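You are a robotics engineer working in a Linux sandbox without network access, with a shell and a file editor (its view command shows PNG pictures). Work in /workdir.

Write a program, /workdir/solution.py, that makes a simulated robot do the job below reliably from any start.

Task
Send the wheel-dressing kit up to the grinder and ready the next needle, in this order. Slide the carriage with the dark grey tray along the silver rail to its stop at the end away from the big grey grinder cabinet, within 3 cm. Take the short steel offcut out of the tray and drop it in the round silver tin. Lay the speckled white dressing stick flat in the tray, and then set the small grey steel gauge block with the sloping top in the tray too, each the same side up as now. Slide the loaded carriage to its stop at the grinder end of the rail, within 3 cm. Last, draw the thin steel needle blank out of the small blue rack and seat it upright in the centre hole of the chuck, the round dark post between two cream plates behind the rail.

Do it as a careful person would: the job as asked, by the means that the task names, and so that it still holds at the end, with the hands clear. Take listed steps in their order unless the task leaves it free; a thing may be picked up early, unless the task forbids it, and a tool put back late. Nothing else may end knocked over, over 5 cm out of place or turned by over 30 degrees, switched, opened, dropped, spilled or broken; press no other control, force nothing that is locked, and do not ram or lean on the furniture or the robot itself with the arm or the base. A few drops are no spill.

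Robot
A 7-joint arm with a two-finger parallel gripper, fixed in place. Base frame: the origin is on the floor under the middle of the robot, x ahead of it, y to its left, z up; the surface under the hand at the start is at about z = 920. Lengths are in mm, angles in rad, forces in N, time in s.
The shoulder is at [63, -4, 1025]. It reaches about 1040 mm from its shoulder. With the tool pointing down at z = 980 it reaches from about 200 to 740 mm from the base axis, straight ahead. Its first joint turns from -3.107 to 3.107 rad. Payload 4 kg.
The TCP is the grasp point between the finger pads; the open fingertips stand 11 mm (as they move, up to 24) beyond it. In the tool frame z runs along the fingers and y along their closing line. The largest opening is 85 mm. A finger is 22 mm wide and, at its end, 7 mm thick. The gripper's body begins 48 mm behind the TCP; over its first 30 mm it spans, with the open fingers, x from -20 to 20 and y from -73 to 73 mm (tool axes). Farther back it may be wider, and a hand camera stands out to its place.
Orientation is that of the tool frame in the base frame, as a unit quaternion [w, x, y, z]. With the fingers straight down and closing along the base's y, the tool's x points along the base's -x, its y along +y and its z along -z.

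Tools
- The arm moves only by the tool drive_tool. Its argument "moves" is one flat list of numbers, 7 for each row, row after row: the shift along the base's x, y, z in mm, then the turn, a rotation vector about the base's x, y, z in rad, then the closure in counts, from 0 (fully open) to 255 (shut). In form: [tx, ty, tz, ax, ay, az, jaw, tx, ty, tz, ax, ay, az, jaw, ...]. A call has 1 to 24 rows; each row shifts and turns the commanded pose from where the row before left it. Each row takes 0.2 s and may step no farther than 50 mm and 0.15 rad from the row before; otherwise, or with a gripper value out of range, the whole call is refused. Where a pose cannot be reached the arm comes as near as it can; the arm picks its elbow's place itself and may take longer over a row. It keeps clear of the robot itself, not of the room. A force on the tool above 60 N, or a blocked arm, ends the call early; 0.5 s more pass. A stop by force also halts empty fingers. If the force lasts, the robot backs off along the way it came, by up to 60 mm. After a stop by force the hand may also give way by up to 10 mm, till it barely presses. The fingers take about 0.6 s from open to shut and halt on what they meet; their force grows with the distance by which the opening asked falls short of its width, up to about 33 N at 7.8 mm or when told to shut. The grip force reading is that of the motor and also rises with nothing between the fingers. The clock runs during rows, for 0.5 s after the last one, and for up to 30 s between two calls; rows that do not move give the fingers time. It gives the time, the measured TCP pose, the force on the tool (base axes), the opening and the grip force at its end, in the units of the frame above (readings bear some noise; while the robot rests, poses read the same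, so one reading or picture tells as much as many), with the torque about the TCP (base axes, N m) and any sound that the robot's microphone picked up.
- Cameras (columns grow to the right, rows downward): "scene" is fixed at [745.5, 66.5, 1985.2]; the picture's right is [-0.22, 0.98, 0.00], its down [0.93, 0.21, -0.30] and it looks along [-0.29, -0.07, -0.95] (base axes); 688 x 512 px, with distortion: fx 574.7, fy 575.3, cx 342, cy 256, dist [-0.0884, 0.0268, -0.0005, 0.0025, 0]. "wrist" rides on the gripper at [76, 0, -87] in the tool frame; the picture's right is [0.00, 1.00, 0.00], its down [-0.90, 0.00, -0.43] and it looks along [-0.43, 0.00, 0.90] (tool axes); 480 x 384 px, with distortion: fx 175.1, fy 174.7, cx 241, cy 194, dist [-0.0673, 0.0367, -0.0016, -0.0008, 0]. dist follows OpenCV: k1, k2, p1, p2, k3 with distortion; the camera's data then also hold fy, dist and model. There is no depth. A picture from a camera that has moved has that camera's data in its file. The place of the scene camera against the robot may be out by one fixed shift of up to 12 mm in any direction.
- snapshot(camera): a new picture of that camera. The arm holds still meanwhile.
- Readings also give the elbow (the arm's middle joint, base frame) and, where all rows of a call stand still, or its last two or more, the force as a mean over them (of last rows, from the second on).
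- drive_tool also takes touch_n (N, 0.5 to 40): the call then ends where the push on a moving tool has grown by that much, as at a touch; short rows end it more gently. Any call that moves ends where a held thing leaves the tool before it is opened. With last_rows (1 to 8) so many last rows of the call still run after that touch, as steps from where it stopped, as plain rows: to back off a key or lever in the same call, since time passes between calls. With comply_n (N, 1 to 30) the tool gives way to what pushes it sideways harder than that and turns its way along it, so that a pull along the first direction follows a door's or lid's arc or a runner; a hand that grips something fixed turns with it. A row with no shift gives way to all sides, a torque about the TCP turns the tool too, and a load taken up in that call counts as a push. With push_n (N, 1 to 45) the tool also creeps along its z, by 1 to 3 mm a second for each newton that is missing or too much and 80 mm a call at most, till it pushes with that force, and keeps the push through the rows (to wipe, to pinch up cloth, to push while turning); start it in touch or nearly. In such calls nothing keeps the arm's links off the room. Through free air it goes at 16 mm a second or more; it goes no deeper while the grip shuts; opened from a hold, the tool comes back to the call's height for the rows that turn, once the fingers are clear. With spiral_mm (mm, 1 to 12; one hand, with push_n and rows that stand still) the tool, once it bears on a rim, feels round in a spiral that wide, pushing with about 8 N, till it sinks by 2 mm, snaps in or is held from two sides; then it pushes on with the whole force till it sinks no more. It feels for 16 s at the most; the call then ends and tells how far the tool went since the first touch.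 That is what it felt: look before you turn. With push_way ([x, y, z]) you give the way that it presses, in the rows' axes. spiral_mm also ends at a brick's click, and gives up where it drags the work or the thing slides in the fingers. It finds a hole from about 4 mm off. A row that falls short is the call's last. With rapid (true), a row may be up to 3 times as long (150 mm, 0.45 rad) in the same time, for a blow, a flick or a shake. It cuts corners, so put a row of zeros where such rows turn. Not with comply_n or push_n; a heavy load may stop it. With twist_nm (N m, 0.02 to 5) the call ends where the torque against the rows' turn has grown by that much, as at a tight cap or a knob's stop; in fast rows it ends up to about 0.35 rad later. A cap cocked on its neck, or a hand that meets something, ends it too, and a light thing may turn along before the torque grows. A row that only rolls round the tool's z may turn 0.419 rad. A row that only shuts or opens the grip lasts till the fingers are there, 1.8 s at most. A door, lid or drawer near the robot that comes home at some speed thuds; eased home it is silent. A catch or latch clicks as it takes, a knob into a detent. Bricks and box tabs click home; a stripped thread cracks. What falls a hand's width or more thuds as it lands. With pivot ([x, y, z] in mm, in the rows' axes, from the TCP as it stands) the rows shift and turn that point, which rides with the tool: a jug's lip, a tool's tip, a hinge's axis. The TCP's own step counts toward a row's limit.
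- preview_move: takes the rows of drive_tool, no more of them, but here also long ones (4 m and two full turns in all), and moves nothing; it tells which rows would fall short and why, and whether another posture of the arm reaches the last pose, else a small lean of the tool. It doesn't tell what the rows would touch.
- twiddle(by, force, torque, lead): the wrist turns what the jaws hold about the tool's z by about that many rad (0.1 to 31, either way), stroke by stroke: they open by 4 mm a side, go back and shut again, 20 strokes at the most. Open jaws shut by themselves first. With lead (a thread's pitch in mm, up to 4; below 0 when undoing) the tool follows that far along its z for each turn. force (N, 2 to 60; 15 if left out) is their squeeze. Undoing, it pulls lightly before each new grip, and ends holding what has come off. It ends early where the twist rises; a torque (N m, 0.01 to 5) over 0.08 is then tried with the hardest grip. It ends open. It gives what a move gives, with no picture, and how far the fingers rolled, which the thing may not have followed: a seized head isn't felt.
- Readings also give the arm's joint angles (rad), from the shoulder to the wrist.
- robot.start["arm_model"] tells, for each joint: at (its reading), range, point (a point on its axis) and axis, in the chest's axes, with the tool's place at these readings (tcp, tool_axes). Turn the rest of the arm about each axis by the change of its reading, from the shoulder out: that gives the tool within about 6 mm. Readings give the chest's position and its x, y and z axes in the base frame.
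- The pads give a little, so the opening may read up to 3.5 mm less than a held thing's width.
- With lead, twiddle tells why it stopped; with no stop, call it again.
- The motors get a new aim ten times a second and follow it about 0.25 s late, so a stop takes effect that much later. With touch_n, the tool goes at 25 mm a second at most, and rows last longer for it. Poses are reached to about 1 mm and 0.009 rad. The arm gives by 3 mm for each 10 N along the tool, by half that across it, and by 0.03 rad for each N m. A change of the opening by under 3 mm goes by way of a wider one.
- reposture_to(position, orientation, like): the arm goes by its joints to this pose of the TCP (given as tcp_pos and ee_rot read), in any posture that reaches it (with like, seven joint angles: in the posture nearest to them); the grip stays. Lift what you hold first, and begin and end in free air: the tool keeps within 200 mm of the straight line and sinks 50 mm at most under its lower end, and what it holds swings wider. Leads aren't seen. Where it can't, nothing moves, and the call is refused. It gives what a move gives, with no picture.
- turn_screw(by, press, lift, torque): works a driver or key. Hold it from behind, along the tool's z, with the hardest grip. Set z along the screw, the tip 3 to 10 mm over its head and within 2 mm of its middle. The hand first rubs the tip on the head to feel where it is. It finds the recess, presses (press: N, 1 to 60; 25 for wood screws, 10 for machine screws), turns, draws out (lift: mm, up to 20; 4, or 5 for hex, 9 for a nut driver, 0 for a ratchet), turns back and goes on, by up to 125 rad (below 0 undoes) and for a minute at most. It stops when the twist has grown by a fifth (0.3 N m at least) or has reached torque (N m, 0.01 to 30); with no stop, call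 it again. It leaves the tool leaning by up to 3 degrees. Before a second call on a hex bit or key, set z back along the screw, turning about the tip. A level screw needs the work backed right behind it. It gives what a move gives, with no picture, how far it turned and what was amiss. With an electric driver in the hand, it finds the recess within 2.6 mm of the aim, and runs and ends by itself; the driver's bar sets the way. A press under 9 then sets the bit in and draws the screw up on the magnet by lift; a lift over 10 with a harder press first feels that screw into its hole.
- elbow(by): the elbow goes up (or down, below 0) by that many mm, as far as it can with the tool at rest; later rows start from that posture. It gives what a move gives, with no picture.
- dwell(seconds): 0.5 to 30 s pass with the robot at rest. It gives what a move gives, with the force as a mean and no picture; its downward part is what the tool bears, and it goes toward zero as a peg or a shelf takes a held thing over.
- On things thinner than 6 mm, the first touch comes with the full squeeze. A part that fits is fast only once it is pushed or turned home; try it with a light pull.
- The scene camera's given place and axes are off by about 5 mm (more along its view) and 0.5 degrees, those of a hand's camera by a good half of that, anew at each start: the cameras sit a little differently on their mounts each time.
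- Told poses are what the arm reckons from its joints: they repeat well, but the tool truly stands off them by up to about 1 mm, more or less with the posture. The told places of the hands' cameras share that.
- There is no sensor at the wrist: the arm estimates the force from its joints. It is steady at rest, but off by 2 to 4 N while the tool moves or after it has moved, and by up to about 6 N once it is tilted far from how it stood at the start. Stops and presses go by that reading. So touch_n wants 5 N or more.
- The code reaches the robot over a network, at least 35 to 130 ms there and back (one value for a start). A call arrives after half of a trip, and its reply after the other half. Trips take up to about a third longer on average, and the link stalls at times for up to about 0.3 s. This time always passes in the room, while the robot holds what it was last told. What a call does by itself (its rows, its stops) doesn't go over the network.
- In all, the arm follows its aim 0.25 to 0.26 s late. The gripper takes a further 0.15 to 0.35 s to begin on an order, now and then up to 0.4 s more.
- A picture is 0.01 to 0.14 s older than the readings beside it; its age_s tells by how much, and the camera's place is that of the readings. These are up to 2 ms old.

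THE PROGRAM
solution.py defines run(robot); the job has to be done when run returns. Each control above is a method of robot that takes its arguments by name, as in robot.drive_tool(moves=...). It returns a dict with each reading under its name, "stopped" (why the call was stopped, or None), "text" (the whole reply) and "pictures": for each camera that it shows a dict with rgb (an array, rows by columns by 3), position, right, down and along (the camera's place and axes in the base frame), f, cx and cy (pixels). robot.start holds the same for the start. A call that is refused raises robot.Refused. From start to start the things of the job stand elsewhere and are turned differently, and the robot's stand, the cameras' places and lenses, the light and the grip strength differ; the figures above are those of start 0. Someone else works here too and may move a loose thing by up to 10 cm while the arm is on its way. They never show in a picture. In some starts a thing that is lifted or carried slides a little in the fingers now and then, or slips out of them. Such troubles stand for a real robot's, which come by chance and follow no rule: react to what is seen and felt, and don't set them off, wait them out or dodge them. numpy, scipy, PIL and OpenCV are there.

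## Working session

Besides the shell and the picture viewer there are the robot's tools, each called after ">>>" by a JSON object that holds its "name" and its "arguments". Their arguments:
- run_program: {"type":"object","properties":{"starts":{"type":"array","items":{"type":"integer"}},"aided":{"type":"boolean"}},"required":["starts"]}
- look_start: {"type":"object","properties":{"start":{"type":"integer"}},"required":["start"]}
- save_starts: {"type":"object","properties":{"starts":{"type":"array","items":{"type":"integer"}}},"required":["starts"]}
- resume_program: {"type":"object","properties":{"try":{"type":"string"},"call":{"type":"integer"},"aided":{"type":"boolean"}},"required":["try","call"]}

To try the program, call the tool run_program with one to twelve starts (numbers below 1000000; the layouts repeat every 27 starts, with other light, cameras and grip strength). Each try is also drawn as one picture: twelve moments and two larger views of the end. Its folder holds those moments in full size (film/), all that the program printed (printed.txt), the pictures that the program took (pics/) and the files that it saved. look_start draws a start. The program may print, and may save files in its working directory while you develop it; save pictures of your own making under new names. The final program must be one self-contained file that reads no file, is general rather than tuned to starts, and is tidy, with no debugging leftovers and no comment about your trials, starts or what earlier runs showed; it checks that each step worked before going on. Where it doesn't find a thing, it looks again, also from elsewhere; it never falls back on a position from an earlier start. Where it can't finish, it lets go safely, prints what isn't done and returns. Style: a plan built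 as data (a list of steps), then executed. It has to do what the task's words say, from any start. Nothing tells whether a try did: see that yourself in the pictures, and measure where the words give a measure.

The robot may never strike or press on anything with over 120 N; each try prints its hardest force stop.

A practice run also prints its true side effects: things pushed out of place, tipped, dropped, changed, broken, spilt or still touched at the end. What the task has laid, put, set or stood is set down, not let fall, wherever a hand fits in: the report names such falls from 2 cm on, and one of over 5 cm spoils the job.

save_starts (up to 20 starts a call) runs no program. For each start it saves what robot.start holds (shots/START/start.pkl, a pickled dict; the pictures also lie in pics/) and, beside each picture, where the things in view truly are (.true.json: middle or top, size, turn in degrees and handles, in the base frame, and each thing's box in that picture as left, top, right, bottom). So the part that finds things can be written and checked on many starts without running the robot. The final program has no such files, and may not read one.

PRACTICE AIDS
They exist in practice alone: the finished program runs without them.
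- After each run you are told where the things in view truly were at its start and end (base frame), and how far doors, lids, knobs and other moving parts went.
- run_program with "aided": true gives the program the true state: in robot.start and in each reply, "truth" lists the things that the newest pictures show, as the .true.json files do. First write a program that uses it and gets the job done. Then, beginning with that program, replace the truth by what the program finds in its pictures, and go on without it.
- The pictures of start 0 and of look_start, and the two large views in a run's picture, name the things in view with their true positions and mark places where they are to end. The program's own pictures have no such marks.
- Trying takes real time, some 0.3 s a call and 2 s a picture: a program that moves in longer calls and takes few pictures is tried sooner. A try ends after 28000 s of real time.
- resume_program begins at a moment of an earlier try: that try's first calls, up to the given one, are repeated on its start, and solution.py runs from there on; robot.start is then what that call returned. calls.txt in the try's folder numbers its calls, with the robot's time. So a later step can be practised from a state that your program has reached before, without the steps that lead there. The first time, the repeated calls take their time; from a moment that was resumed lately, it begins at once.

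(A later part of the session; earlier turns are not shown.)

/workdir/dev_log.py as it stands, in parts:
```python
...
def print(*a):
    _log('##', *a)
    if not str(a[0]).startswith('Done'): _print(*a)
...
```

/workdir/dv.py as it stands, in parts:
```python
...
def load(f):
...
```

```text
truly, at the end (base frame, mm): shuttle carriage middle [583.0, -350.0, 978.0], slid to -0.0 (shut 0.0, open 600.0); steel offcut middle [403.0, -89.0, 927.0], turned -90.0 degrees; scrap tin middle [400.0, -89.0, 945.0], turned -78.0 degrees; white dressing stick middle [560.0, -327.0, 996.0], turned 90.0 degrees; shuttle tray top [581.0, -350.0, 984.0], turned -90.0 degrees; angle gauge block middle [591.0, -429.0, 996.0], turned 90.0 degrees; needle blank middle [432.0, 97.0, 922.0], turned -100.0 degrees; index chuck bore top [685.0, 167.0, 1000.0], turned -90.0 degrees; blue needle rack middle [477.0, 189.0, 942.0], turned -95.0 degrees; index chuck middle [685.0, 167.0, 1006.0], turned to 0.0 degrees (shut 0.0, open 240.0); needle pallet middle [710.0, -21.0, 1176.0], turned -91.0 degrees; needle pallet middle [710.0, -22.0, 1135.0], turned -90.0 degrees; needle pallet middle [711.0, -22.0, 1196.0], turned -90.0 degrees; needle pallet middle [711.0, -21.0, 1114.0], turned -91.0 degrees; white index wheel middle [654.0, 368.0, 975.0], turned to 0.0 degrees (shut 0.0, open 240.0); needle pallet middle [711.0, -22.0, 1073.0], turned -90.0 degrees
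truly, parts that move: shuttle carriage slides from 0 (shut) to 600 (open) mm: 250 at the start, -0 to 600 on the way, -0 at the end; start button slides from 0 (shut) to 4 (open) mm: -0 at the start, -0 to -0 on the way, -0 at the end; speed switch turns from 0 (shut) to 90 (open) degrees: 0 at the start, 0 to 0 on the way, 0 at the end; mode switch turns from 0 (shut) to 90 (open) degrees: 0 at the start, 0 to 0 on the way, 0 at the end; coolant switch turns from 0 (shut) to 90 (open) degrees: 0 at the start, 0 to 0 on the way, 0 at the end; index chuck turns from 0 (shut) to 240 (open) degrees: 0 at the start, 0 to 0 on the way, 0 at the end; white index wheel turns from 0 (shut) to 240 (open) degrees: 0 at the start, 0 to 0 on the way, 0 at the end
Done: look over the bench
Done: slide the carriage to its stop away from the grinder
Done: drop the offcut in the tin
lay the dressing stick in the tray: the dressing stick slipped out of the fingers
Done: lay the dressing stick in the tray
Done: set the gauge block in the tray
Done: slide the carriage to its stop at the grinder
seat the needle in the chuck: the arm did not get where it was sent
seat the needle in the chuck: the arm did not get where it was sent
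seat the needle in the chuck: the end of the needle cannot be made out
seat the needle in the chuck: the end of the needle cannot be made out
seat the needle in the chuck: the end of the needle cannot be made out
seat the needle in the chuck: the end of the needle cannot be made out
seat the needle in the chuck: the end of the needle cannot be made out
seat the needle in the chuck: the end of the needle cannot be made out
seat the needle in the chuck: the end of the needle cannot be made out
seat the needle in the chuck: the end of the needle cannot be made out
Not done: seat the needle in the chuck; take the hand away

start 2004: the program ran to its end; ended at 336 s after 159 calls; force stops 0; side effects: none; picture: runs/039_start2004/film.png
truly, at the start (base frame, mm): shuttle carriage middle [583.0, -150.0, 978.0], slid to 250.0 (shut 0.0, open 600.0); steel offcut middle [580.0, -170.0, 986.0], turned 0.0 degrees; scrap tin middle [351.0, -3.0, 945.0], turned 104.0 degrees; white dressing stick middle [346.0, 313.0, 932.0], turned -160.0 degrees; shuttle tray top [581.0, -150.0, 984.0], turned -90.0 degrees; angle gauge block middle [469.0, 544.0, 932.0], turned 119.0 degrees; needle blank middle [366.0, 109.0, 986.0], turned -90.0 degrees; index chuck bore top [685.0, 117.0, 1000.0], turned -90.0 degrees; blue needle rack middle [400.0, 111.0, 942.0], turned 0.0 degrees; index chuck middle [685.0, 117.0, 1006.0], turned to 0.0 degrees (shut 0.0, open 240.0); needle pallet middle [711.0, -72.0, 1196.0], turned -90.0 degrees; needle pallet middle [710.0, -71.0, 1176.0], turned -90.0 degrees; needle pallet middle [711.0, -73.0, 1155.0], turned -89.0 degrees; needle pallet middle [710.0, -72.0, 1135.0], turned -90.0 degrees; needle pallet middle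 [711.0, -71.0, 1114.0], turned -91.0 degrees; needle pallet middle [710.0, -73.0, 1094.0], turned -90.0 degrees
truly, at the end (base frame, mm): shuttle carriage middle [583.0, -400.0, 978.0], slid to -0.0 (shut 0.0, open 600.0); steel offcut middle [354.0, 0.0, 927.0], turned -90.0 degrees; scrap tin middle [351.0, -3.0, 945.0], turned 104.0 degrees; white dressing stick middle [560.0, -374.0, 996.0], turned 90.0 degrees; shuttle tray top [581.0, -400.0, 984.0], turned -90.0 degrees; angle gauge block middle [590.0, -478.0, 996.0], turned 90.0 degrees; needle blank middle [685.0, 117.0, 1059.0], turned -99.0 degrees; index chuck bore top [685.0, 117.0, 1000.0], turned -90.0 degrees; blue needle rack middle [400.0, 112.0, 942.0], turned -1.0 degrees; index chuck middle [685.0, 117.0, 1006.0], turned to 0.0 degrees (shut 0.0, open 240.0); needle pallet middle [710.0, -71.0, 1176.0], turned -90.0 degrees; needle pallet middle [710.0, -72.0, 1135.0], turned -90.0 degrees; needle pallet middle [711.0, -73.0, 1155.0], turned -89.0 degrees; needle pallet middle [711.0, -72.0, 1196.0], turned -90.0 degrees; needle pallet middle [711.0, -71.0, 1114.0], turned -91.0 degrees; needle pallet middle [710.0, -73.0, 1094.0], turned -90.0 degrees
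truly, parts that move: shuttle carriage slides from 0 (shut) to 600 (open) mm: 250 at the start, -0 to 600 on the way, -0 at the end; index chuck turns from 0 (shut) to 240 (open) degrees: 0 at the start, 0 to 0 on the way, 0 at the end; white index wheel turns from 0 (shut) to 240 (open) degrees: 0 at the start, 0 to 0 on the way, 0 at the end; speed switch turns from 0 (shut) to 90 (open) degrees: 0 at the start, 0 to 0 on the way, 0 at the end; mode switch turns from 0 (shut) to 90 (open) degrees: 0 at the start, 0 to 0 on the way, 0 at the end; start button slides from 0 (shut) to 4 (open) mm: -0 at the start, -0 to -0 on the way, -0 at the end
Done: look over the bench
Done: slide the carriage to its stop away from the grinder
Done: drop the offcut in the tin
Done: lay the dressing stick in the tray
Done: set the gauge block in the tray
Done: slide the carriage to its stop at the grinder
Done: seat the needle in the chuck
Done: take the hand away

start 2005: the program ran to its end; ended at 303 s after 151 calls; force stops 0; side effects: none; picture: runs/039_start2005/film.png
truly, at the start (base frame, mm): shuttle carriage middle [533.0, -100.0, 978.0], slid to 250.0 (shut 0.0, open 600.0); steel offcut middle [530.0, -120.0, 986.0], turned 0.0 degrees; scrap tin middle [395.0, 33.0, 945.0], turned -84.0 degrees; white dressing stick middle [379.0, 335.0, 932.0], turned 39.0 degrees; shuttle tray top [531.0, -100.0, 984.0], turned -90.0 degrees; angle gauge block middle [283.0, 193.0, 932.0], turned 167.0 degrees; needle blank middle [316.0, 124.0, 986.0], turned -90.0 degrees; index chuck bore top [635.0, 167.0, 1000.0], turned -90.0 degrees; blue needle rack middle [350.0, 126.0, 942.0], turned 0.0 degrees; index chuck middle [635.0, 167.0, 1006.0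], turned to 0.0 degrees (shut 0.0, open 240.0); needle pallet middle [660.0, -21.0, 1176.0], turned -91.0 degrees; needle pallet middle [661.0, -22.0, 1196.0], turned -90.0 degrees; white index wheel middle [604.0, 368.0, 975.0], turned to 0.0 degrees (shut 0.0, open 240.0); needle pallet middle [661.0, -23.0, 1155.0], turned -90.0 degrees; needle pallet middle [660.0, -22.0, 1135.0], turned -90.0 degrees; needle pallet middle [661.0, -21.0, 1114.0], turned -91.0 degrees
truly, at the end (base frame, mm): shuttle carriage middle [533.0, -350.0, 978.0], slid to -0.0 (shut 0.0, open 600.0); steel offcut middle [397.0, 34.0, 927.0], turned -90.0 degrees; scrap tin middle [395.0, 33.0, 945.0], turned -84.0 degrees; white dressing stick middle [511.0, -326.0, 996.0], turned 90.0 degrees; shuttle tray top [531.0, -350.0, 984.0], turned -90.0 degrees; angle gauge block middle [542.0, -429.0, 996.0], turned 90.0 degrees; needle blank middle [633.0, 166.0, 1059.0], turned -101.0 degrees; index chuck bore top [635.0, 167.0, 1000.0], turned -90.0 degrees; blue needle rack middle [350.0, 126.0, 942.0], turned 0.0 degrees; index chuck middle [635.0, 167.0, 1006.0], turned to 0.0 degrees (shut 0.0, open 240.0); needle pallet middle [660.0, -21.0, 1176.0], turned -91.0 degrees; needle pallet middle [660.0, -22.0, 1135.0], turned -90.0 degrees; needle pallet middle [661.0, -23.0, 1155.0], turned -90.0 degrees; needle pallet middle [661.0, -22.0, 1196.0], turned -90.0 degrees; needle pallet middle [661.0, -21.0, 1114.0], turned -91.0 degrees; white index wheel middle [604.0, 368.0, 975.0], turned to 0.0 degrees (shut 0.0, open 240.0)
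truly, parts that move: shuttle carriage slides from 0 (shut) to 600 (open) mm: 250 at the start, -0 to 600 on the way, -0 at the end; index chuck turns from 0 (shut) to 240 (open) degrees: 0 at the start, 0 to 0 on the way, 0 at the end; white index wheel turns from 0 (shut) to 240 (open) degrees: 0 at the start, 0 to 0 on the way, 0 at the end; speed switch turns from 0 (shut) to 90 (open) degrees: 0 at the start, 0 to 0 on the way, 0 at the end; mode switch turns from 0 (shut) to 90 (open) degrees: 0 at the start, 0 to 0 on the way, 0 at the end
Done: look over the bench
Done: slide the carriage to its stop away from the grinder
Done: drop the offcut in the tin
Done: lay the dressing stick in the tray
Done: set the gauge block in the tray
Done: slide the carriage to its stop at the grinder
Done: seat the needle in the chuck
Done: take the hand away

start 2006: the program ran to its end; ended at 1314 s after 787 calls; force stops 0; side effects: none; picture: runs/039_start2006/film.png
truly, at the start (base frame, mm): shuttle carriage middle [583.0, -50.0, 978.0], slid to 250.0 (shut 0.0, open 600.0); steel offcut middle [580.0, -70.0, 986.0], turned 0.0 degrees; scrap tin middle [313.0, 128.0, 945.0], turned -176.0 degrees; white dressing stick middle [403.0, 329.0, 932.0], turned 145.0 degrees; shuttle tray top [581.0, -50.0, 984.0], turned -90.0 degrees; angle gauge block middle [442.0, 491.0, 932.0], turned 11.0 degrees; needle blank middle [410.0, 148.0, 986.0], turned -90.0 degrees; index chuck bore top [685.0, 217.0, 1000.0], turned -90.0 degrees; speed switch middle [165.0, -323.0, 1100.0], turned to 0.0 degrees (shut 0.0, open 90.0); mode switch middle [165.0, -323.0, 1000.0], turned to 0.0 degrees (shut 0.0, open 90.0); coolant switch middle [66.0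, -286.0, 1100.0], turned to 0.0 degrees (shut 0.0, open 90.0); needle pallet middle [710.0, 29.0, 1176.0], turned -91.0 degrees; needle pallet middle [711.0, 28.0, 1196.0], turned -90.0 degrees; needle pallet middle [711.0, 27.0, 1155.0], turned -90.0 degrees; needle pallet middle [710.0, 28.0, 1135.0], turned -90.0 degrees; sponge middle [716.0, -250.0, 936.0]
truly, at the end (base frame, mm): shuttle carriage middle [583.0, -300.0, 978.0], slid to -0.0 (shut 0.0, open 600.0); steel offcut middle [317.0, 130.0, 927.0], turned -108.0 degrees; scrap tin middle [313.0, 128.0, 945.0], turned -176.0 degrees; white dressing stick middle [561.0, -277.0, 996.0], turned 90.0 degrees; shuttle tray top [581.0, -300.0, 984.0], turned -90.0 degrees; angle gauge block middle [590.0, -385.0, 996.0], turned -90.0 degrees; needle blank middle [683.0, 216.0, 1059.0], turned -91.0 degrees; index chuck bore top [685.0, 217.0, 1000.0], turned -90.0 degrees; blue needle rack middle [444.0, 150.0, 942.0], turned 0.0 degrees; index chuck middle [685.0, 217.0, 1006.0], turned to 0.0 degrees (shut 0.0, open 240.0); needle pallet middle [710.0, 29.0, 1176.0], turned -91.0 degrees; needle pallet middle [710.0, 28.0, 1135.0], turned -90.0 degrees; needle pallet middle [711.0, 27.0, 1155.0], turned -90.0 degrees; needle pallet middle [711.0, 28.0, 1196.0], turned -90.0 degrees; needle pallet middle [711.0, 29.0, 1114.0], turned -91.0 degrees; needle pallet middle [710.0, 27.0, 1094.0], turned -90.0 degrees
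truly, parts that move: shuttle carriage slides from 0 (shut) to 600 (open) mm: 250 at the start, -0 to 600 on the way, -0 at the end; speed switch turns from 0 (shut) to 90 (open) degrees: 0 at the start, 0 to 0 on the way, 0 at the end; mode switch turns from 0 (shut) to 90 (open) degrees: 0 at the start, 0 to 0 on the way, 0 at the end; coolant switch turns from 0 (shut) to 90 (open) degrees: 0 at the start, 0 to 0 on the way, 0 at the end; stop button slides from 0 (shut) to 4 (open) mm: -0 at the start, -0 to -0 on the way, -0 at the end; start button slides from 0 (shut) to 4 (open) mm: -0 at the start, -0 to -0 on the way, -0 at the end; index chuck turns from 0 (shut) to 240 (open) degrees: 0 at the start, 0 to 0 on the way, 0 at the end; white index wheel turns from 0 (shut) to 240 (open) degrees: 0 at the start, 0 to 0 on the way, 0 at the end
Done: look over the bench
Done: slide the carriage to its stop away from the grinder
Done: drop the offcut in the tin
Done: lay the dressing stick in the tray
set the gauge block in the tray: the gauge block slipped out of the fingers
set the gauge block in the tray: the gauge block slipped out of the fingers
Done: set the gauge block in the tray
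Done: slide the carriage to its stop at the grinder
seat the needle in the chuck: the check failed
seat the needle in the chuck: the needle is nowhere to be seen
seat the needle in the chuck: the check failed
seat the needle in the chuck: the needle is nowhere to be seen
seat the needle in the chuck: the needle is nowhere to be seen
seat the needle in the chuck: the needle is nowhere to be seen
seat the needle in the chuck: the needle is nowhere to be seen
seat the needle in the chuck: the needle is nowhere to be seen
seat the needle in the chuck: the needle is nowhere to be seen
seat the needle in the chuck: the needle is nowhere to be seen
Not done: seat the needle in the chuck; take the hand away

start 2007: the program ran to its end; ended at 320 s after 145 calls; force stops 0; side effects: none; picture: runs/039_start2007/film.png
truly, at the start (base frame, mm): shuttle carriage middle [533.0, -100.0, 978.0], slid to 250.0 (shut 0.0, open 600.0); steel offcut middle [530.0, -120.0, 986.0], turned 0.0 degrees; scrap tin middle [265.0, -173.0, 945.0], turned 16.0 degrees; white dressing stick middle [312.0, 68.0, 932.0], turned -6.0 degrees; shuttle tray top [531.0, -100.0, 984.0], turned -90.0 degrees; angle gauge block middle [388.0, 436.0, 932.0], turned 81.0 degrees; needle blank middle [316.0, 139.0, 986.0], turned -90.0 degrees; index chuck bore top [635.0, 167.0, 1000.0], turned -90.0 degrees; blue needle rack middle [350.0, 141.0, 942.0], turned 0.0 degrees; index chuck middle [635.0, 167.0, 1006.0], turned to 0.0 degrees (shut 0.0, open 240.0); white index wheel middle [604.0, 368.0, 975.0], turned to 0.0 degrees (shut 0.0, open 240.0); needle pallet middle [660.0, -21.0, 1176.0], turned -91.0 degrees; needle pallet middle [661.0, -22.0, 1196.0],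 turned -90.0 degrees; needle pallet middle [661.0, -23.0, 1155.0], turned -90.0 degrees; needle pallet middle [660.0, -22.0, 1135.0], turned -90.0 degrees; needle pallet middle [661.0, -21.0, 1114.0], turned -91.0 degrees
truly, at the end (base frame, mm): shuttle carriage middle [533.0, -350.0, 978.0], slid to -0.0 (shut 0.0, open 600.0); steel offcut middle [271.0, -173.0, 927.0], turned -91.0 degrees; scrap tin middle [265.0, -173.0, 945.0], turned 16.0 degrees; white dressing stick middle [509.0, -326.0, 996.0], turned 90.0 degrees; shuttle tray top [531.0, -350.0, 984.0], turned -90.0 degrees; angle gauge block middle [541.0, -429.0, 996.0], turned 90.0 degrees; needle blank middle [637.0, 166.0, 1059.0], turned -103.0 degrees; index chuck bore top [635.0, 167.0, 1000.0], turned -90.0 degrees; blue needle rack middle [350.0, 140.0, 942.0], turned 1.0 degrees; index chuck middle [635.0, 167.0, 1006.0], turned to 0.0 degrees (shut 0.0, open 240.0); needle pallet middle [660.0, -21.0, 1176.0], turned -91.0 degrees; needle pallet middle [660.0, -22.0, 1135.0], turned -90.0 degrees; needle pallet middle [661.0, -23.0, 1155.0], turned -90.0 degrees; needle pallet middle [661.0, -22.0, 1196.0], turned -90.0 degrees; needle pallet middle [661.0, -21.0, 1114.0], turned -91.0 degrees; needle pallet middle [660.0, -23.0, 1094.0], turned -90.0 degrees
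truly, parts that move: shuttle carriage slides from 0 (shut) to 600 (open) mm: 250 at the start, -0 to 600 on the way, -0 at the end; index chuck turns from 0 (shut) to 240 (open) degrees: 0 at the start, 0 to 0 on the way, 0 at the end; white index wheel turns from 0 (shut) to 240 (open) degrees: 0 at the start, 0 to 0 on the way, 0 at the end; speed switch turns from 0 (shut) to 90 (open) degrees: 0 at the start, 0 to 0 on the way, 0 at the end; mode switch turns from 0 (shut) to 90 (open) degrees: 0 at the start, 0 to 0 on the way, 0 at the end; start button slides from 0 (shut) to 4 (open) mm: -0 at the start, -0 to -0 on the way, -0 at the end; coolant switch turns from 0 (shut) to 90 (open) degrees: 0 at the start, 0 to 0 on the way, 0 at the end; stop button slides from 0 (shut) to 4 (open) mm: -0 at the start, -0 to -0 on the way, -0 at the end
Done: look over the bench
Done: slide the carriage to its stop away from the grinder
Done: drop the offcut in the tin
Done: lay the dressing stick in the tray
Done: set the gauge block in the tray
Done: slide the carriage to its stop at the grinder
Done: seat the needle in the chuck
Done: take the hand away

start 2008: the program ran to its end; ended at 333 s after 152 calls; force stops 0; side effects: none; picture: runs/039_start2008/film.png
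truly, at the start (base frame, mm): shuttle carriage middle [533.0, -100.0, 978.0], slid to 250.0 (shut 0.0, open 600.0); steel offcut middle [530.0, -120.0, 986.0], turned 0.0 degrees; scrap tin middle [265.0, 30.0, 945.0], turned -64.0 degrees; white dressing stick middle [362.0, 284.0, 932.0], turned 90.0 degrees; shuttle tray top [531.0, -100.0, 984.0], turned -90.0 degrees; angle gauge block middle [431.0, 249.0, 932.0], turned -142.0 degrees; needle blank middle [316.0, 157.0, 986.0], turned -90.0 degrees; index chuck bore top [635.0, 167.0, 1000.0], turned -90.0 degrees; needle pallet middle [660.0, -21.0, 1176.0], turned -90.0 degrees; needle pallet middle [661.0, -22.0, 1196.0], turned -90.0 degrees; needle pallet middle [661.0, -23.0, 1155.0], turned -89.0 degrees; needle pallet middle [660.0, -22.0, 1135.0], turned -90.0 degrees; needle pallet middle [661.0, -21.0, 1114.0], turned -91.0 degrees; needle pallet middle [660.0, -23.0, 1094.0], turned -90.0 degrees; needle pallet middle [661.0, -22.0, 1073.0], turned -90.0 degrees; needle pallet middle [660.0, -21.0, 1053.0], turned -90.0 degrees
truly, at the end (base frame, mm): shuttle carriage middle [533.0, -350.0, 978.0], slid to -0.0 (shut 0.0, open 600.0); steel offcut middle [270.0, 30.0, 927.0], turned -91.0 degrees; scrap tin middle [265.0, 30.0, 945.0], turned -64.0 degrees; white dressing stick middle [511.0, -323.0, 996.0], turned 90.0 degrees; shuttle tray top [531.0, -350.0, 984.0], turned -90.0 degrees; angle gauge block middle [522.0, -434.0, 996.0], turned -91.0 degrees; needle blank middle [637.0, 168.0, 1059.0], turned -106.0 degrees; index chuck bore top [635.0, 167.0, 1000.0], turned -90.0 degrees; blue needle rack middle [350.0, 159.0, 942.0], turned 0.0 degrees; index chuck middle [635.0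, 167.0, 1006.0], turned to 0.0 degrees (shut 0.0, open 240.0); needle pallet middle [660.0, -21.0, 1176.0], turned -90.0 degrees; needle pallet middle [660.0, -22.0, 1135.0], turned -90.0 degrees; needle pallet middle [661.0, -23.0, 1155.0], turned -89.0 degrees; needle pallet middle [661.0, -22.0, 1196.0], turned -90.0 degrees; needle pallet middle [661.0, -21.0, 1114.0], turned -91.0 degrees; white index wheel middle [604.0, 368.0, 975.0], turned to 0.0 degrees (shut 0.0, open 240.0)
truly, parts that move: shuttle carriage slides from 0 (shut) to 600 (open) mm: 250 at the start, -0 to 600 on the way, -0 at the end; index chuck turns from 0 (shut) to 240 (open) degrees: 0 at the start, 0 to 0 on the way, 0 at the end; white index wheel turns from 0 (shut) to 240 (open) degrees: 0 at the start, 0 to 0 on the way, 0 at the end; coolant switch turns from 0 (shut) to 90 (open) degrees: 0 at the start, 0 to 0 on the way, 0 at the end; mode switch turns from 0 (shut) to 90 (open) degrees: 0 at the start, 0 to 0 on the way, 0 at the end; lamp switch turns from 0 (shut) to 90 (open) degrees: 90 at the start, 90 to 90 on the way, 90 at the end; speed switch turns from 0 (shut) to 90 (open) degrees: 0 at the start, 0 to 0 on the way, 0 at the end
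Done: look over the bench
Done: slide the carriage to its stop away from the grinder
Done: drop the offcut in the tin
Done: lay the dressing stick in the tray
Done: set the gauge block in the tray
Done: slide the carriage to its stop at the grinder
Done: seat the needle in the chuck
Done: take the hand away

start 2009: the program ran to its end; ended at 294 s after 135 calls; force stops 0; side effects: none; picture: runs/039_start2009/film.png
truly, at the start (base frame, mm): shuttle carriage middle [583.0, -150.0, 978.0], slid to 250.0 (shut 0.0, open 600.0); steel offcut middle [580.0, -170.0, 986.0], turned 0.0 degrees; scrap tin middle [413.0, -258.0, 945.0], turned 126.0 degrees; white dressing stick middle [374.0, 169.0, 932.0], turned -133.0 degrees; shuttle tray top [581.0, -150.0, 984.0], turned -90.0 degrees; angle gauge block middle [303.0, 317.0, 932.0], turned -73.0 degrees; needle blank middle [334.0, 48.0, 986.0], turned -90.0 degrees; index chuck bore top [685.0, 117.0, 1000.0], turned -90.0 degrees; blue needle rack middle [368.0, 50.0, 942.0], turned 0.0 degrees; white index wheel middle [654.0, 318.0, 975.0], turned to 0.0 degrees (shut 0.0, open 240.0); index chuck middle [685.0, 117.0, 1006.0], turned to 0.0 degrees (shut 0.0, open 240.0); banded card pack middle [402.0, 595.0, 957.0], turned -90.0 degrees; card holder middle [400.0, 595.0, 950.0], turned -90.0 degrees
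truly, at the end (base frame, mm): shuttle carriage middle [583.0, -400.0, 978.0], slid to -0.0 (shut 0.0, open 600.0); steel offcut middle [415.0, -257.0, 927.0], turned -91.0 degrees; scrap tin middle [413.0, -258.0, 945.0], turned 126.0 degrees; white dressing stick middle [559.0, -376.0, 996.0], turned -90.0 degrees; shuttle tray top [581.0, -400.0, 984.0], turned -90.0 degrees; angle gauge block middle [588.0, -477.0, 996.0], turned -90.0 degrees; needle blank middle [683.0, 117.0, 1059.0], turned -87.0 degrees; index chuck bore top [685.0, 117.0, 1000.0], turned -90.0 degrees; blue needle rack middle [368.0, 51.0, 942.0], turned -1.0 degrees; index chuck middle [685.0, 117.0, 1006.0], turned to 0.0 degrees (shut 0.0, open 240.0); needle pallet middle [710.0, -71.0, 1176.0], turned -91.0 degrees; needle pallet middle [710.0, -72.0, 1135.0], turned -90.0 degrees; needle pallet middle [711.0, -73.0, 1155.0], turned -90.0 degrees; needle pallet middle [711.0, -72.0, 1196.0], turned -90.0 degrees; needle pallet middle [711.0, -71.0, 1114.0], turned -91.0 degrees; white index wheel middle [654.0, 318.0, 975.0], turned to 0.0 degrees (shut 0.0, open 240.0)
truly, parts that move: shuttle carriage slides from 0 (shut) to 600 (open) mm: 250 at the start, -0 to 600 on the way, -0 at the end; white index wheel turns from 0 (shut) to 240 (open) degrees: 0 at the start, 0 to 0 on the way, 0 at the end; index chuck turns from 0 (shut) to 240 (open) degrees: 0 at the start, 0 to 0 on the way, 0 at the end; coolant switch turns from 0 (shut) to 90 (open) degrees: 0 at the start, 0 to 0 on the way, 0 at the end; mode switch turns from 0 (shut) to 90 (open) degrees: 0 at the start, 0 to 0 on the way, 0 at the end; speed switch turns from 0 (shut) to 90 (open) degrees: 0 at the start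, 0 to 0 on the way, 0 at the end
Done: look over the bench
Done: slide the carriage to its stop away from the grinder
Done: drop the offcut in the tin
Done: lay the dressing stick in the tray
Done: set the gauge block in the tray
Done: slide the carriage to its stop at the grinder
Done: seat the needle in the chuck
Done: take the hand away

start 2010: the program ran to its end; ended at 346 s after 148 calls; force stops 0; side effects: none; picture: runs/039_start2010/film.png
truly, at the start (base frame, mm): shuttle carriage middle [583.0, -150.0, 978.0], slid to 250.0 (shut 0.0, open 600.0); steel offcut middle [580.0, -170.0, 986.0], turned 0.0 degrees; scrap tin middle [350.0, -66.0, 945.0], turned 155.0 degrees; white dressing stick middle [397.0, 456.0, 932.0], turned -11.0 degrees; shuttle tray top [581.0, -150.0, 984.0], turned -90.0 degrees; angle gauge block middle [355.0, 196.0, 932.0], turned 86.0 degrees; needle blank middle [366.0, 93.0, 986.0], turned -90.0 degrees; index chuck bore top [685.0, 117.0, 1000.0], turned -90.0 degrees; speed switch middle [165.0, -423.0, 1100.0], turned to 0.0 degrees (shut 0.0, open 90.0); mode switch middle [165.0, -423.0, 1000.0], turned to 0.0 degrees (shut 0.0, open 90.0); coolant switch middle [66.0, -386.0, 1100.0], turned to 0.0 degrees (shut 0.0, open 90.0); needle pallet middle [710.0, -71.0, 1176.0], turned -91.0 degrees; needle pallet middle [711.0, -72.0, 1196.0], turned -90.0 degrees; needle pallet middle [711.0, -73.0, 1155.0], turned -90.0 degrees; needle pallet middle [710.0, -72.0, 1135.0], turned -90.0 degrees; needle pallet middle [711.0, -71.0, 1114.0], turned -91.0 degrees
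truly, at the end (base frame, mm): shuttle carriage middle [583.0, -400.0, 978.0], slid to -0.0 (shut 0.0, open 600.0); steel offcut middle [353.0, -67.0, 927.0], turned -90.0 degrees; scrap tin middle [350.0, -66.0, 945.0], turned 155.0 degrees; white dressing stick middle [561.0, -376.0, 996.0], turned -90.0 degrees; shuttle tray top [581.0, -400.0, 984.0], turned -90.0 degrees; angle gauge block middle [592.0, -478.0, 996.0], turned 90.0 degrees; needle blank middle [684.0, 117.0, 1059.0], turned -97.0 degrees; index chuck bore top [685.0, 117.0, 1000.0], turned -90.0 degrees; blue needle rack middle [400.0, 95.0, 942.0], turned 0.0 degrees; index chuck middle [685.0, 117.0, 1006.0], turned to 0.0 degrees (shut 0.0, open 240.0); needle pallet middle [710.0, -71.0, 1176.0], turned -91.0 degrees; needle pallet middle [710.0, -72.0, 1135.0], turned -90.0 degrees; needle pallet middle [711.0, -73.0, 1155.0], turned -90.0 degrees; needle pallet middle [711.0, -72.0, 1196.0], turned -90.0 degrees; needle pallet middle [711.0, -71.0, 1114.0], turned -91.0 degrees; needle pallet middle [710.0, -73.0, 1094.0], turned -90.0 degrees
truly, parts that move: shuttle carriage slides from 0 (shut) to 600 (open) mm: 250 at the start, -0 to 600 on the way, -0 at the end; speed switch turns from 0 (shut) to 90 (open) degrees: 0 at the start, 0 to 0 on the way, 0 at the end; mode switch turns from 0 (shut) to 90 (open) degrees: 0 at the start, 0 to 0 on the way, 0 at the end; coolant switch turns from 0 (shut) to 90 (open) degrees: 0 at the start, 0 to 0 on the way, 0 at the end; start button slides from 0 (shut) to 4 (open) mm: -0 at the start, -0 to -0 on the way, -0 at the end; index chuck turns from 0 (shut) to 240 (open) degrees: 0 at the start, 0 to 0 on the way, 0 at the end; white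 index wheel turns from 0 (shut) to 240 (open) degrees: 0 at the start, 0 to 0 on the way, 0 at the end; lamp switch turns from 0 (shut) to 90 (open) degrees: 90 at the start, 90 to 90 on the way, 90 at the end
Done: look over the bench
Done: slide the carriage to its stop away from the grinder
Done: drop the offcut in the tin
lay the dressing stick in the tray: the dressing stick slipped out of the fingers
Done: lay the dressing stick in the tray
Done: set the gauge block in the tray
Done: slide the carriage to its stop at the grinder
Done: seat the needle in the chuck
Done: take the hand away

start 2011: the program ran to its end; ended at 334 s after 167 calls; force stops 0; side effects: none; picture: runs/039_start2011/film.png
truly, at the start (base frame, mm): shuttle carriage middle [533.0, -150.0, 978.0], slid to 250.0 (shut 0.0, open 600.0); steel offcut middle [530.0, -170.0, 986.0], turned 0.0 degrees; scrap tin middle [364.0, -62.0, 945.0], turned -13.0 degrees; white dressing stick middle [302.0, 447.0, 932.0], turned 162.0 degrees; shuttle tray top [531.0, -150.0, 984.0], turned -90.0 degrees; angle gauge block middle [260.0, 328.0, 932.0], turned 168.0 degrees; needle blank middle [316.0, 75.0, 986.0], turned -90.0 degrees; index chuck bore top [635.0, 117.0, 1000.0], turned -90.0 degrees; needle pallet middle [660.0, -71.0, 1176.0], turned -91.0 degrees; needle pallet middle [661.0, -72.0, 1196.0], turned -90.0 degrees; blue needle rack middle [350.0, 77.0, 942.0], turned 0.0 degrees; needle pallet middle [661.0, -71.0, 1114.0], turned -91.0 degrees; needle pallet middle [660.0, -73.0, 1094.0], turned -90.0 degrees; needle pallet middle [661.0, -72.0, 1073.0], turned -90.0 degrees; needle pallet middle [660.0, -71.0, 1053.0], turned -91.0 degrees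; needle pallet middle [661.0, -73.0, 1033.0], turned -90.0 degrees
truly, at the end (base frame, mm): shuttle carriage middle [533.0, -400.0, 978.0], slid to -0.0 (shut 0.0, open 600.0); steel offcut middle [365.0, -62.0, 927.0], turned -89.0 degrees; scrap tin middle [364.0, -62.0, 945.0], turned -13.0 degrees; white dressing stick middle [511.0, -370.0, 996.0], turned 90.0 degrees; shuttle tray top [531.0, -400.0, 984.0], turned -90.0 degrees; angle gauge block middle [541.0, -479.0, 996.0], turned 90.0 degrees; needle blank middle [635.0, 116.0, 1059.0], turned -94.0 degrees; index chuck bore top [635.0, 117.0, 1000.0], turned -90.0 degrees; blue needle rack middle [350.0, 75.0, 942.0], turned 1.0 degrees; index chuck middle [635.0, 117.0, 1006.0], turned to 0.0 degrees (shut 0.0, open 240.0); needle pallet middle [660.0, -71.0, 1176.0], turned -91.0 degrees; needle pallet middle [660.0, -72.0, 1135.0], turned -90.0 degrees; needle pallet middle [661.0, -73.0, 1155.0], turned -90.0 degrees; needle pallet middle [661.0, -72.0, 1196.0], turned -90.0 degrees; needle pallet middle [661.0, -71.0, 1114.0], turned -91.0 degrees; needle pallet middle [660.0, -73.0, 1094.0], turned -90.0 degrees
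truly, parts that move: shuttle carriage slides from 0 (shut) to 600 (open) mm: 250 at the start, -0 to 600 on the way, -0 at the end; index chuck turns from 0 (shut) to 240 (open) degrees: 0 at the start, 0 to 0 on the way, 0 at the end; white index wheel turns from 0 (shut) to 240 (open) degrees: 0 at the start, 0 to 0 on the way, 0 at the end; speed switch turns from 0 (shut) to 90 (open) degrees: 0 at the start, 0 to 0 on the way, 0 at the end; mode switch turns from 0 (shut) to 90 (open) degrees: 0 at the start, 0 to 0 on the way, 0 at the end; coolant switch turns from 0 (shut) to 90 (open) degrees: 0 at the start, 0 to 0 on the way, 0 at the end; start button slides from 0 (shut) to 4 (open) mm: -0 at the start, -0 to -0 on the way, -0 at the end; stop button slides from 0 (shut) to 4 (open) mm: -0 at the start, -0 to -0 on the way, -0 at the end
Done: look over the bench
Done: slide the carriage to its stop away from the grinder
drop the offcut in the tin: the offcut slipped out of the fingers
Done: drop the offcut in the tin
Done: lay the dressing stick in the tray
Done: set the gauge block in the tray
Done: slide the carriage to its stop at the grinder
Done: seat the needle in the chuck
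Done: take the hand away
```

View /workdir/runs/039_start2003/film.png

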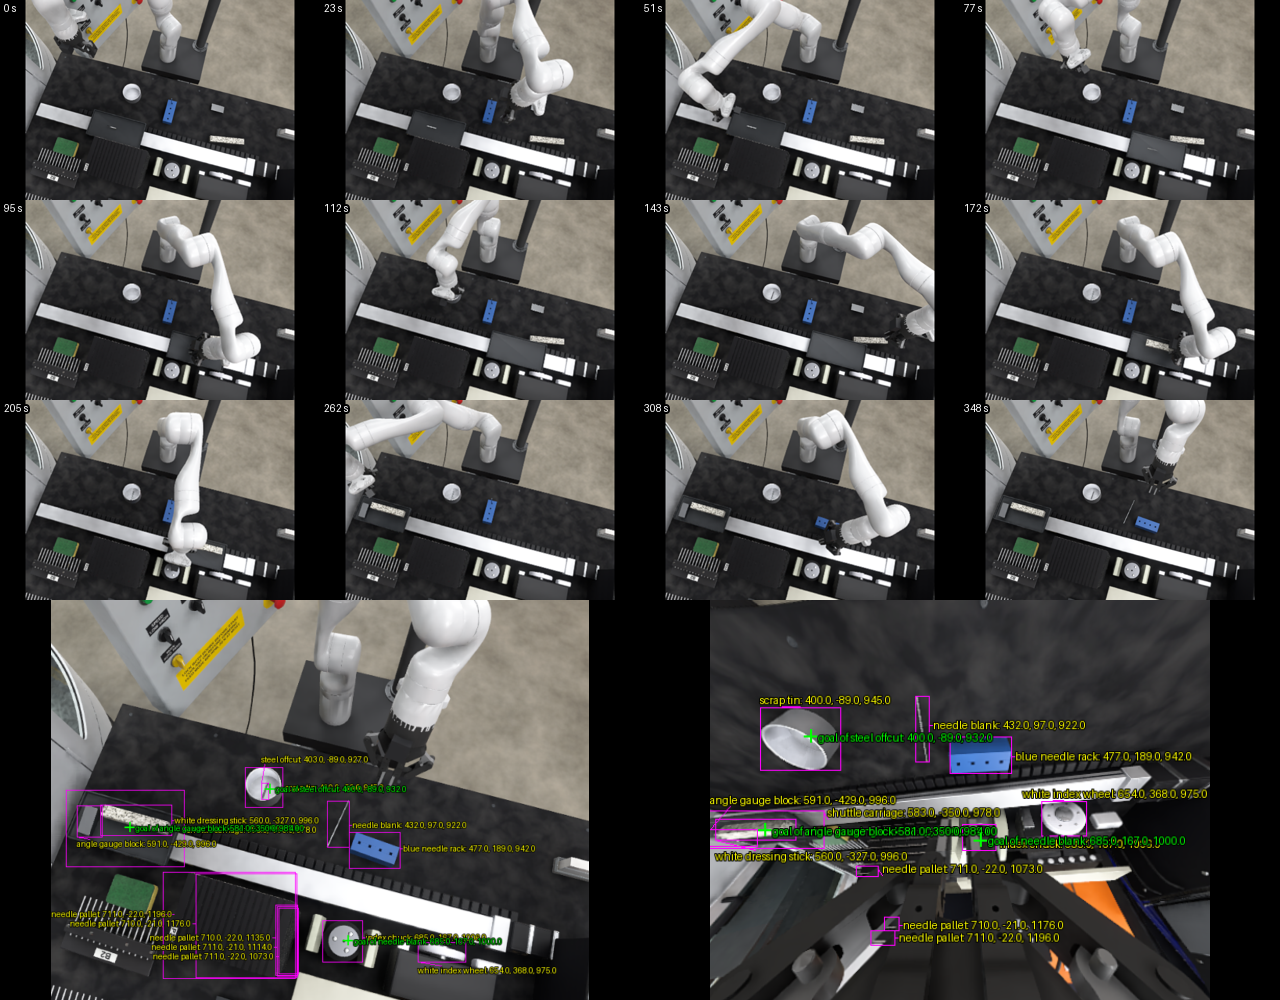

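```bash
cd /workdir; ls runs/039_start2003; ls runs/039_start2003/pics | wc -l; cut -c1-230 runs/039_start2003/calls.txt | sed -n 128,170p; cat ps.py; cat dev_log.py
```

```text
calls.txt
film
film.png
pics
printed.txt
solution.py
138
128 292.7 s drive_tool
129 292.8 s snapshot
130 294.0 s drive_tool
131 295.0 s drive_tool
132 295.1 s snapshot
133 296.1 s drive_tool
134 297.1 s drive_tool
135 297.1 s snapshot
136 298.2 s drive_tool
137 298.3 s snapshot
138 299.3 s drive_tool
139 299.4 s snapshot
140 300.6 s drive_tool
141 300.6 s snapshot
142 301.7 s drive_tool
143 301.8 s snapshot
144 302.8 s drive_tool
145 302.8 s snapshot
146 303.9 s drive_tool
147 303.9 s snapshot
148 305.2 s drive_tool
149 305.3 s snapshot
150 306.3 s drive_tool
151 306.5 s snapshot
152 307.5 s drive_tool
153 307.6 s snapshot
154 308.6 s drive_tool
155 308.7 s snapshot
156 309.9 s drive_tool
157 310.0 s snapshot
158 311.0 s drive_tool
159 311.1 s snapshot
160 312.1 s drive_tool
161 312.2 s snapshot
162 313.2 s drive_tool
163 313.3 s snapshot
164 314.5 s drive_tool
165 314.6 s snapshot
166 315.6 s drive_tool
167 315.7 s snapshot
168 316.8 s drive_tool
169 316.8 s snapshot
170 317.8 s drive_tool
import sys,cv2,numpy as np
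run=sys.argv[1]; cols=int(sys.argv[2]); ims=[]
for n in sys.argv[3:]:
    r=run
    if ':' in n: r,n=n.split(':')
    im=cv2.imread('runs/%s/pics/%03d_wrist.png'%(r,int(n))); im=cv2.resize(im,(480,384)); cv2.putText(im,n,(2,14),0,0.5,(0,255,255),1); ims.append(im)
while len(ims)%cols: ims.append(ims[0]*0)
cv2.imwrite('v/m.png',np.vstack([np.hstack(ims[i:i+cols]) for i in range(0,len(ims),cols)]))
import pickle as _pk, time as _tm, traceback as _tb
np.set_printoptions(precision=2, suppress=True, linewidth=200)
_T = {}; _L = []; _J = []
_NAMES = {RACK:'blue needle rack',TIN:'scrap tin',STICK:'white dressing stick',BLOCK:'angle gauge block',OFFCUT:'steel offcut',CARDS:'banded card pack',NEEDLE:'needle blank'}
_NAMES.update({s: 'angle gauge block' for s in BLOCK_ON_SIDE})
_print = print
def _log(*a): _L.append(' '.join(str(x) for x in a))
def print(*a):
    _log('##', *a)
    if not str(a[0]).startswith('Done'): _print(*a)
class _Spy:
    def __init__(s, r):
        s.r = r; s.start = r.start; s.Refused = r.Refused; s.n = 0; s.note(r.start)
    def note(s, out):
        for t in out.get('truth') or []: _T[t['name']] = t
    def __getattr__(s, name):
        def call(**kw):
            out = getattr(s.r, name)(**kw); s.n += 1; s.note(out)
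            if name == 'snapshot':
                j = _J[0]; pic = dict(out['pictures'][kw['camera']]); pic['rgb'] = cv2.imencode('.png', pic['rgb'])[1]
                _pk.dump(dict(pic=pic, cam=kw['camera'], mount=j.arm.mount, pos=j.arm.pos, rot=j.arm.rot, width=j.arm.width, T=dict(_T), rail=j.rail and (j.rail.origin, j.rail.yaw), tray=j.tray, held=j.arm.held and (j.arm.held.shape.name, *j.arm.held[1:4])), open('v%03d.pkl' % s.n, 'wb'))
                _log(s.n, 'snap', kw['camera'], *[(t['name'][-6:], t['centre'], t['yaw'], t['tilt']) for t in out.get('truth') or [] if j.arm.held and t['name'] == _NAMES[j.arm.held.shape]])
            elif 'tcp_pos' in out:
                m = np.reshape(kw.get('moves', [0] * 7), (-1, 7))
                _log(s.n, name[:5], len(m), m[:, :3].sum(0).round(1), int(m[-1, 6]), {k: v for k, v in kw.items() if k not in ('moves', 'like', 'position', 'orientation')} or '', 't', out['clock'], 'p', out['tcp_pos'], 'F', out['ft_force'], 'w', out['width'], 'q3', out['joint angles'][2], 'e', np.int32(out['elbow']), (out['stopped'] or '')[:60], *[l for l in out['text'].splitlines() if 'sound' in l or 'heard' in l])
                if out['elbow'][1] < -200 and out['elbow'][2] < 1360 and out['elbow'][0] < 200: print('ELBOW', s.n, out['elbow'])
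            return out
        return call
_init = Job.__init__
def _init2(s, r): _init(s, r); _J.append(s)
Job.__init__ = _init2
_find_thing = find_thing
def find_thing(view, rail, zone, shape, *a, **k):
    t = _find_thing(view, rail, zone, shape, *a, **k)
    if t or zone.xs[1] - zone.xs[0] < 30:
        tr = _T.get(_NAMES.get(shape))
        _log('    saw', shape.name, *([t.origin.round(1), round(np.degrees(t.yaw) % 180), round(float(t.score), 2), 'err', (t.origin - tr['centre'])[:2].round(1) if tr else ''] if t else ['NOTHING']))
    return t
_find_rod = find_rod
def find_rod(view, rail, zone, shape, *a, **k):
    t = _find_rod(view, rail, zone, shape, *a, **k)
    tr = _T.get(_NAMES.get(shape))
    if t or zone.xs[1] - zone.xs[0] < 70: _log('    saw', shape.name, *([t.origin.round(1), round(np.degrees(t.yaw) % 180), round(float(t.score), 2), 'err', (t.origin - tr['centre'])[:2].round(1) if tr else ''] if t else ['NOTHING']))
    return t
_cy = Job.carry
def _cy2(s, *a):
    _cy(s, *a)
    if _T and s.arm.held.shape is not OFFCUT: s.arm.hand_view()
Job.carry = _cy2
_pg = Job.plan_grasp
def _pg2(s, t):
    g = _pg(s, t); _log('    grasp', g.pos, 'z', g.rot[:, 2], 'y', g.rot[:, 1], g.opening, g.hold.pos, 'gap', round(clearance(g.pos + hand_points(g.opening) @ g.rot.T, s.obstacles(t.origin[2], t.shape)), 1)); return g
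Job.plan_grasp = _pg2
def _wrap(name):
    f = globals()[name]
    def g(*a, **k):
        r = f(*a, **k); _log('   ', name, r if name != 'find_upright' else r[3], *(['tip', _J[0].tip] if r is None else []), _T.get('needle blank') if name == 'fit_needle' else ''); return r
    globals()[name] = g
for _n in 'find_tip find_bore find_upright sight_tip aim_needle find_tray fit_needle close_on_needle'.split(): _wrap(_n)
_run = run
def run(robot):
    t = _tm.process_time(); w = _tm.time()
    try: _run(_Spy(robot))
    except Exception: _log(_tb.format_exc()); _print('CRASH', _tb.format_exc()[-150:])
    finally:
        j = _J[0]; _log('cpu', _tm.process_time() - t, 'wall', _tm.time() - w, 'rail', j.rail and (j.rail.to_base([CHUCK_X, 0, 0]), j.rail.yaw), j.tray, j.arm.mount)
        open('log.txt', 'w').write('\n'.join(_L) + '\n')
_follow = Arm.follow
def _follow2(s, *w, **k):
    j = _J[0]
    if j.rail:
        tall = [c for c in j.machine() if c.top > 1000]
        r = min(clearance(p + hand_points(s.width) @ q.T, tall, 12) for p, q in s.path([(s.pos, s.rot), *w], 25))
        if r < 12: print('TIGHT', round(r, 1), s.pos, w[-1][0])
    return _follow(s, *w, **k)
Arm.follow = _follow2
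```

```bash
cd /workdir && sed -n 105,130p runs/039_start2003/calls.txt | tr '\n' ';'; echo; ls runs/039_start2003/pics | grep png | tr '\n' ' ' | cut -c1-1500; for f in runs/039_start2003/pics/0{28,29,30,31,32,33,34,35,36,37,38}_wrist.json; do python3 -c "
import json,sys
d=json.load(open('$f')); print('$f'[-14:], d['position'], d['along'])"; done
```

```text
105 262.1 s snapshot;106 265.9 s drive_tool;107 265.9 s snapshot;108 268.1 s drive_tool;109 268.1 s snapshot;110 269.4 s drive_tool;111 269.4 s snapshot;112 270.7 s drive_tool;113 270.7 s snapshot;114 272.9 s drive_tool;115 275.5 s drive_tool;116 276.7 s drive_tool;117 277.6 s drive_tool;118 277.7 s snapshot;119 281.5 s drive_tool;120 282.5 s drive_tool;121 284.7 s drive_tool;122 286.7 s drive_tool;123 289.2 s drive_tool;124 290.5 s drive_tool;125 290.6 s snapshot;126 291.6 s drive_tool;127 291.7 s snapshot;128 292.7 s drive_tool;129 292.8 s snapshot;130 294.0 s drive_tool;
000_scene.png 000_wrist.png 004_wrist.png 005_scene.png 007_wrist.png 010_wrist.png 012_wrist.png 015_wrist.png 018_wrist.png 031_wrist.png 034_wrist.png 038_wrist.png 042_wrist.png 054_wrist.png 060_wrist.png 063_wrist.png 065_wrist.png 069_wrist.png 076_scene.png 079_wrist.png 082_wrist.png 095_wrist.png 098_wrist.png 101_wrist.png 114_wrist.png 117_wrist.png 128_wrist.png 131_wrist.png 133_wrist.png 135_wrist.png 137_wrist.png 139_wrist.png 145_wrist.png 152_wrist.png 155_wrist.png 157_wrist.png 160_wrist.png 163_wrist.png 165_wrist.png 167_wrist.png 169_wrist.png 171_wrist.png 173_wrist.png 175_wrist.png 177_wrist.png 179_wrist.png 182_wrist.png 184_wrist.png 186_wrist.png 188_wrist.png 190_wrist.png 192_wrist.png 194_wrist.png 196_wrist.png 198_wrist.png 200_wrist.png 202_wrist.png 204_wrist.png 206_wrist.png 208_wrist.png 211_wrist.png 213_wrist.png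 215_wrist.png 217_wrist.png 219_wrist.png 221_wrist.png 223_wrist.png 225_wrist.png 227_wrist.png 
031_wrist.json [539.9, 169.6, 1191.0] [-0.0055, -0.4304, -0.9026]
034_wrist.json [398.0, -89.1, 1195.6] [-0.2216, -0.3048, -0.9262]
038_wrist.json [579.9, 248.8, 1141.0] [0.028, -0.3769, -0.9259]Traceback (most recent call last):
  File "<string>", line 3, in <module>
    d=json.load(open('runs/039_start2003/pics/028_wrist.json')); print('runs/039_start2003/pics/028_wrist.json'[-14:], d['position'], d['along'])
                ~~~~^^^^^^^^^^^^^^^^^^^^^^^^^^^^^^^^^^^^^^^^^^
FileNotFoundError: [Errno 2] No such file or directory: 'runs/039_start2003/pics/028_wrist.json'
Traceback (most recent call last):
  File "<string>", line 3, in <module>
    d=json.load(open('runs/039_start2003/pics/029_wrist.json')); print('runs/039_start2003/pics/029_wrist.json'[-14:], d['position'], d['along'])
                ~~~~^^^^^^^^^^^^^^^^^^^^^^^^^^^^^^^^^^^^^^^^^^
FileNotFoundError: [Errno 2] No such file or directory: 'runs/039_start2003/pics/029_wrist.json'
Traceback (most recent call last):
  File "<string>", line 3, in <module>
    d=json.load(open('runs/039_start2003/pics/030_wrist.json')); print('runs/039_start2003/pics/030_wrist.json'[-14:], d['position'], d['along'])
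                ~~~~^^^^^^^^^^^^^^^^^^^^^^^^^^^^^^^^^^^^^^^^^^
FileNotFoundError: [Errno 2] No such file or directory: 'runs/039_start2003/pics/030_wrist.json'
Traceback (most recent call last):
  File "<string>", line 3, in <module>
    d=json.load(open('runs/039_start2003/pics/032_wrist.json')); print('runs/039_start2003/pics/032_wrist.json'[-14:], d['position'], d['along'])
                ~~~~^^^^^^^^^^^^^^^^^^^^^^^^^^^^^^^^^^^^^^^^^^
FileNotFoundError: [Errno 2] No such file or directory: 'runs/039_start2003/pics/032_wrist.json'
Traceback (most recent call last):
  File "<string>", line 3, in <module>
    d=json.load(open('runs/039_start2003/pics/033_wrist.json')); print('runs/039_start2003/pics/033_wrist.json'[-14:], d['position'], d['along'])
                ~~~~^^^^^^^^^^^^^^^^^^^^^^^^^^^^^^^^^^^^^^^^^^
FileNotFoundError: [Errno 2] No such file or directory: 'runs/039_start2003/pics/033_wrist.json'
Traceback (most recent call last):
  File "<string>", line 3, in <module>
    d=json.load(open('runs/039_start2003/pics/035_wrist.json')); print('runs/039_start2003/pics/035_wrist.json'[-14:], d['position'], d['along'])
                ~~~~^^^^^^^^^^^^^^^^^^^^^^^^^^^^^^^^^^^^^^^^^^
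FileNotFoundError: [Errno 2] No such file or directory: 'runs/039_start2003/pics/035_wrist.json'
Traceback (most recent call last):
  File "<string>", line 3, in <module>
    d=json.load(open('runs/039_start2003/pics/036_wrist.json')); print('runs/039_start2003/pics/036_wrist.json'[-14:], d['position'], d['along'])
                ~~~~^^^^^^^^^^^^^^^^^^^^^^^^^^^^^^^^^^^^^^^^^^
FileNotFoundError: [Errno 2] No such file or directory: 'runs/039_start2003/pics/036_wrist.json'
Traceback (most recent call last):
  File "<string>", line 3, in <module>
    d=json.load(open('runs/039_start2003/pics/037_wrist.json')); print('runs/039_start2003/pics/037_wrist.json'[-14:], d['position'], d['along'])
                ~~~~^^^^^^^^^^^^^^^^^^^^^^^^^^^^^^^^^^^^^^^^^^
FileNotFoundError: [Errno 2] No such file or directory: 'runs/039_start2003/pics/037_wrist.json'
```

```bash
cd /workdir && python3 ps.py 039_start2003 3 133 135 137 139 145 152 155 157 160; for n in 133 135 137 139 145 152 155 157 160; do python3 -c "
import json,sys
d=json.load(open('runs/039_start2003/pics/${n}_wrist.json')); print($n, d['position'], d['along'])"; done
```

```text
133 [439.6, 99.4, 1196.3] [-0.0423, -0.3735, -0.9267]
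135 [365.2, 153.5, 1181.4] [0.073, -0.4237, -0.9028]
137 [441.6, 154.4, 1180.9] [0.0743, -0.4224, -0.9033]
139 [513.6, 153.9, 1181.6] [0.0866, -0.4201, -0.9034]
145 [298.5, 116.7, 1127.4] [0.7676, -0.1219, -0.6291]
152 [528.2, 286.1, 1120.9] [0.2944, -0.7503, -0.5919]
155 [530.3, 283.6, 1135.0] [0.2952, -0.7507, -0.591]
157 [530.6, 278.4, 1155.6] [0.3006, -0.7432, -0.5978]
160 [527.3, 290.6, 1111.5] [0.2915, -0.7506, -0.593]
```

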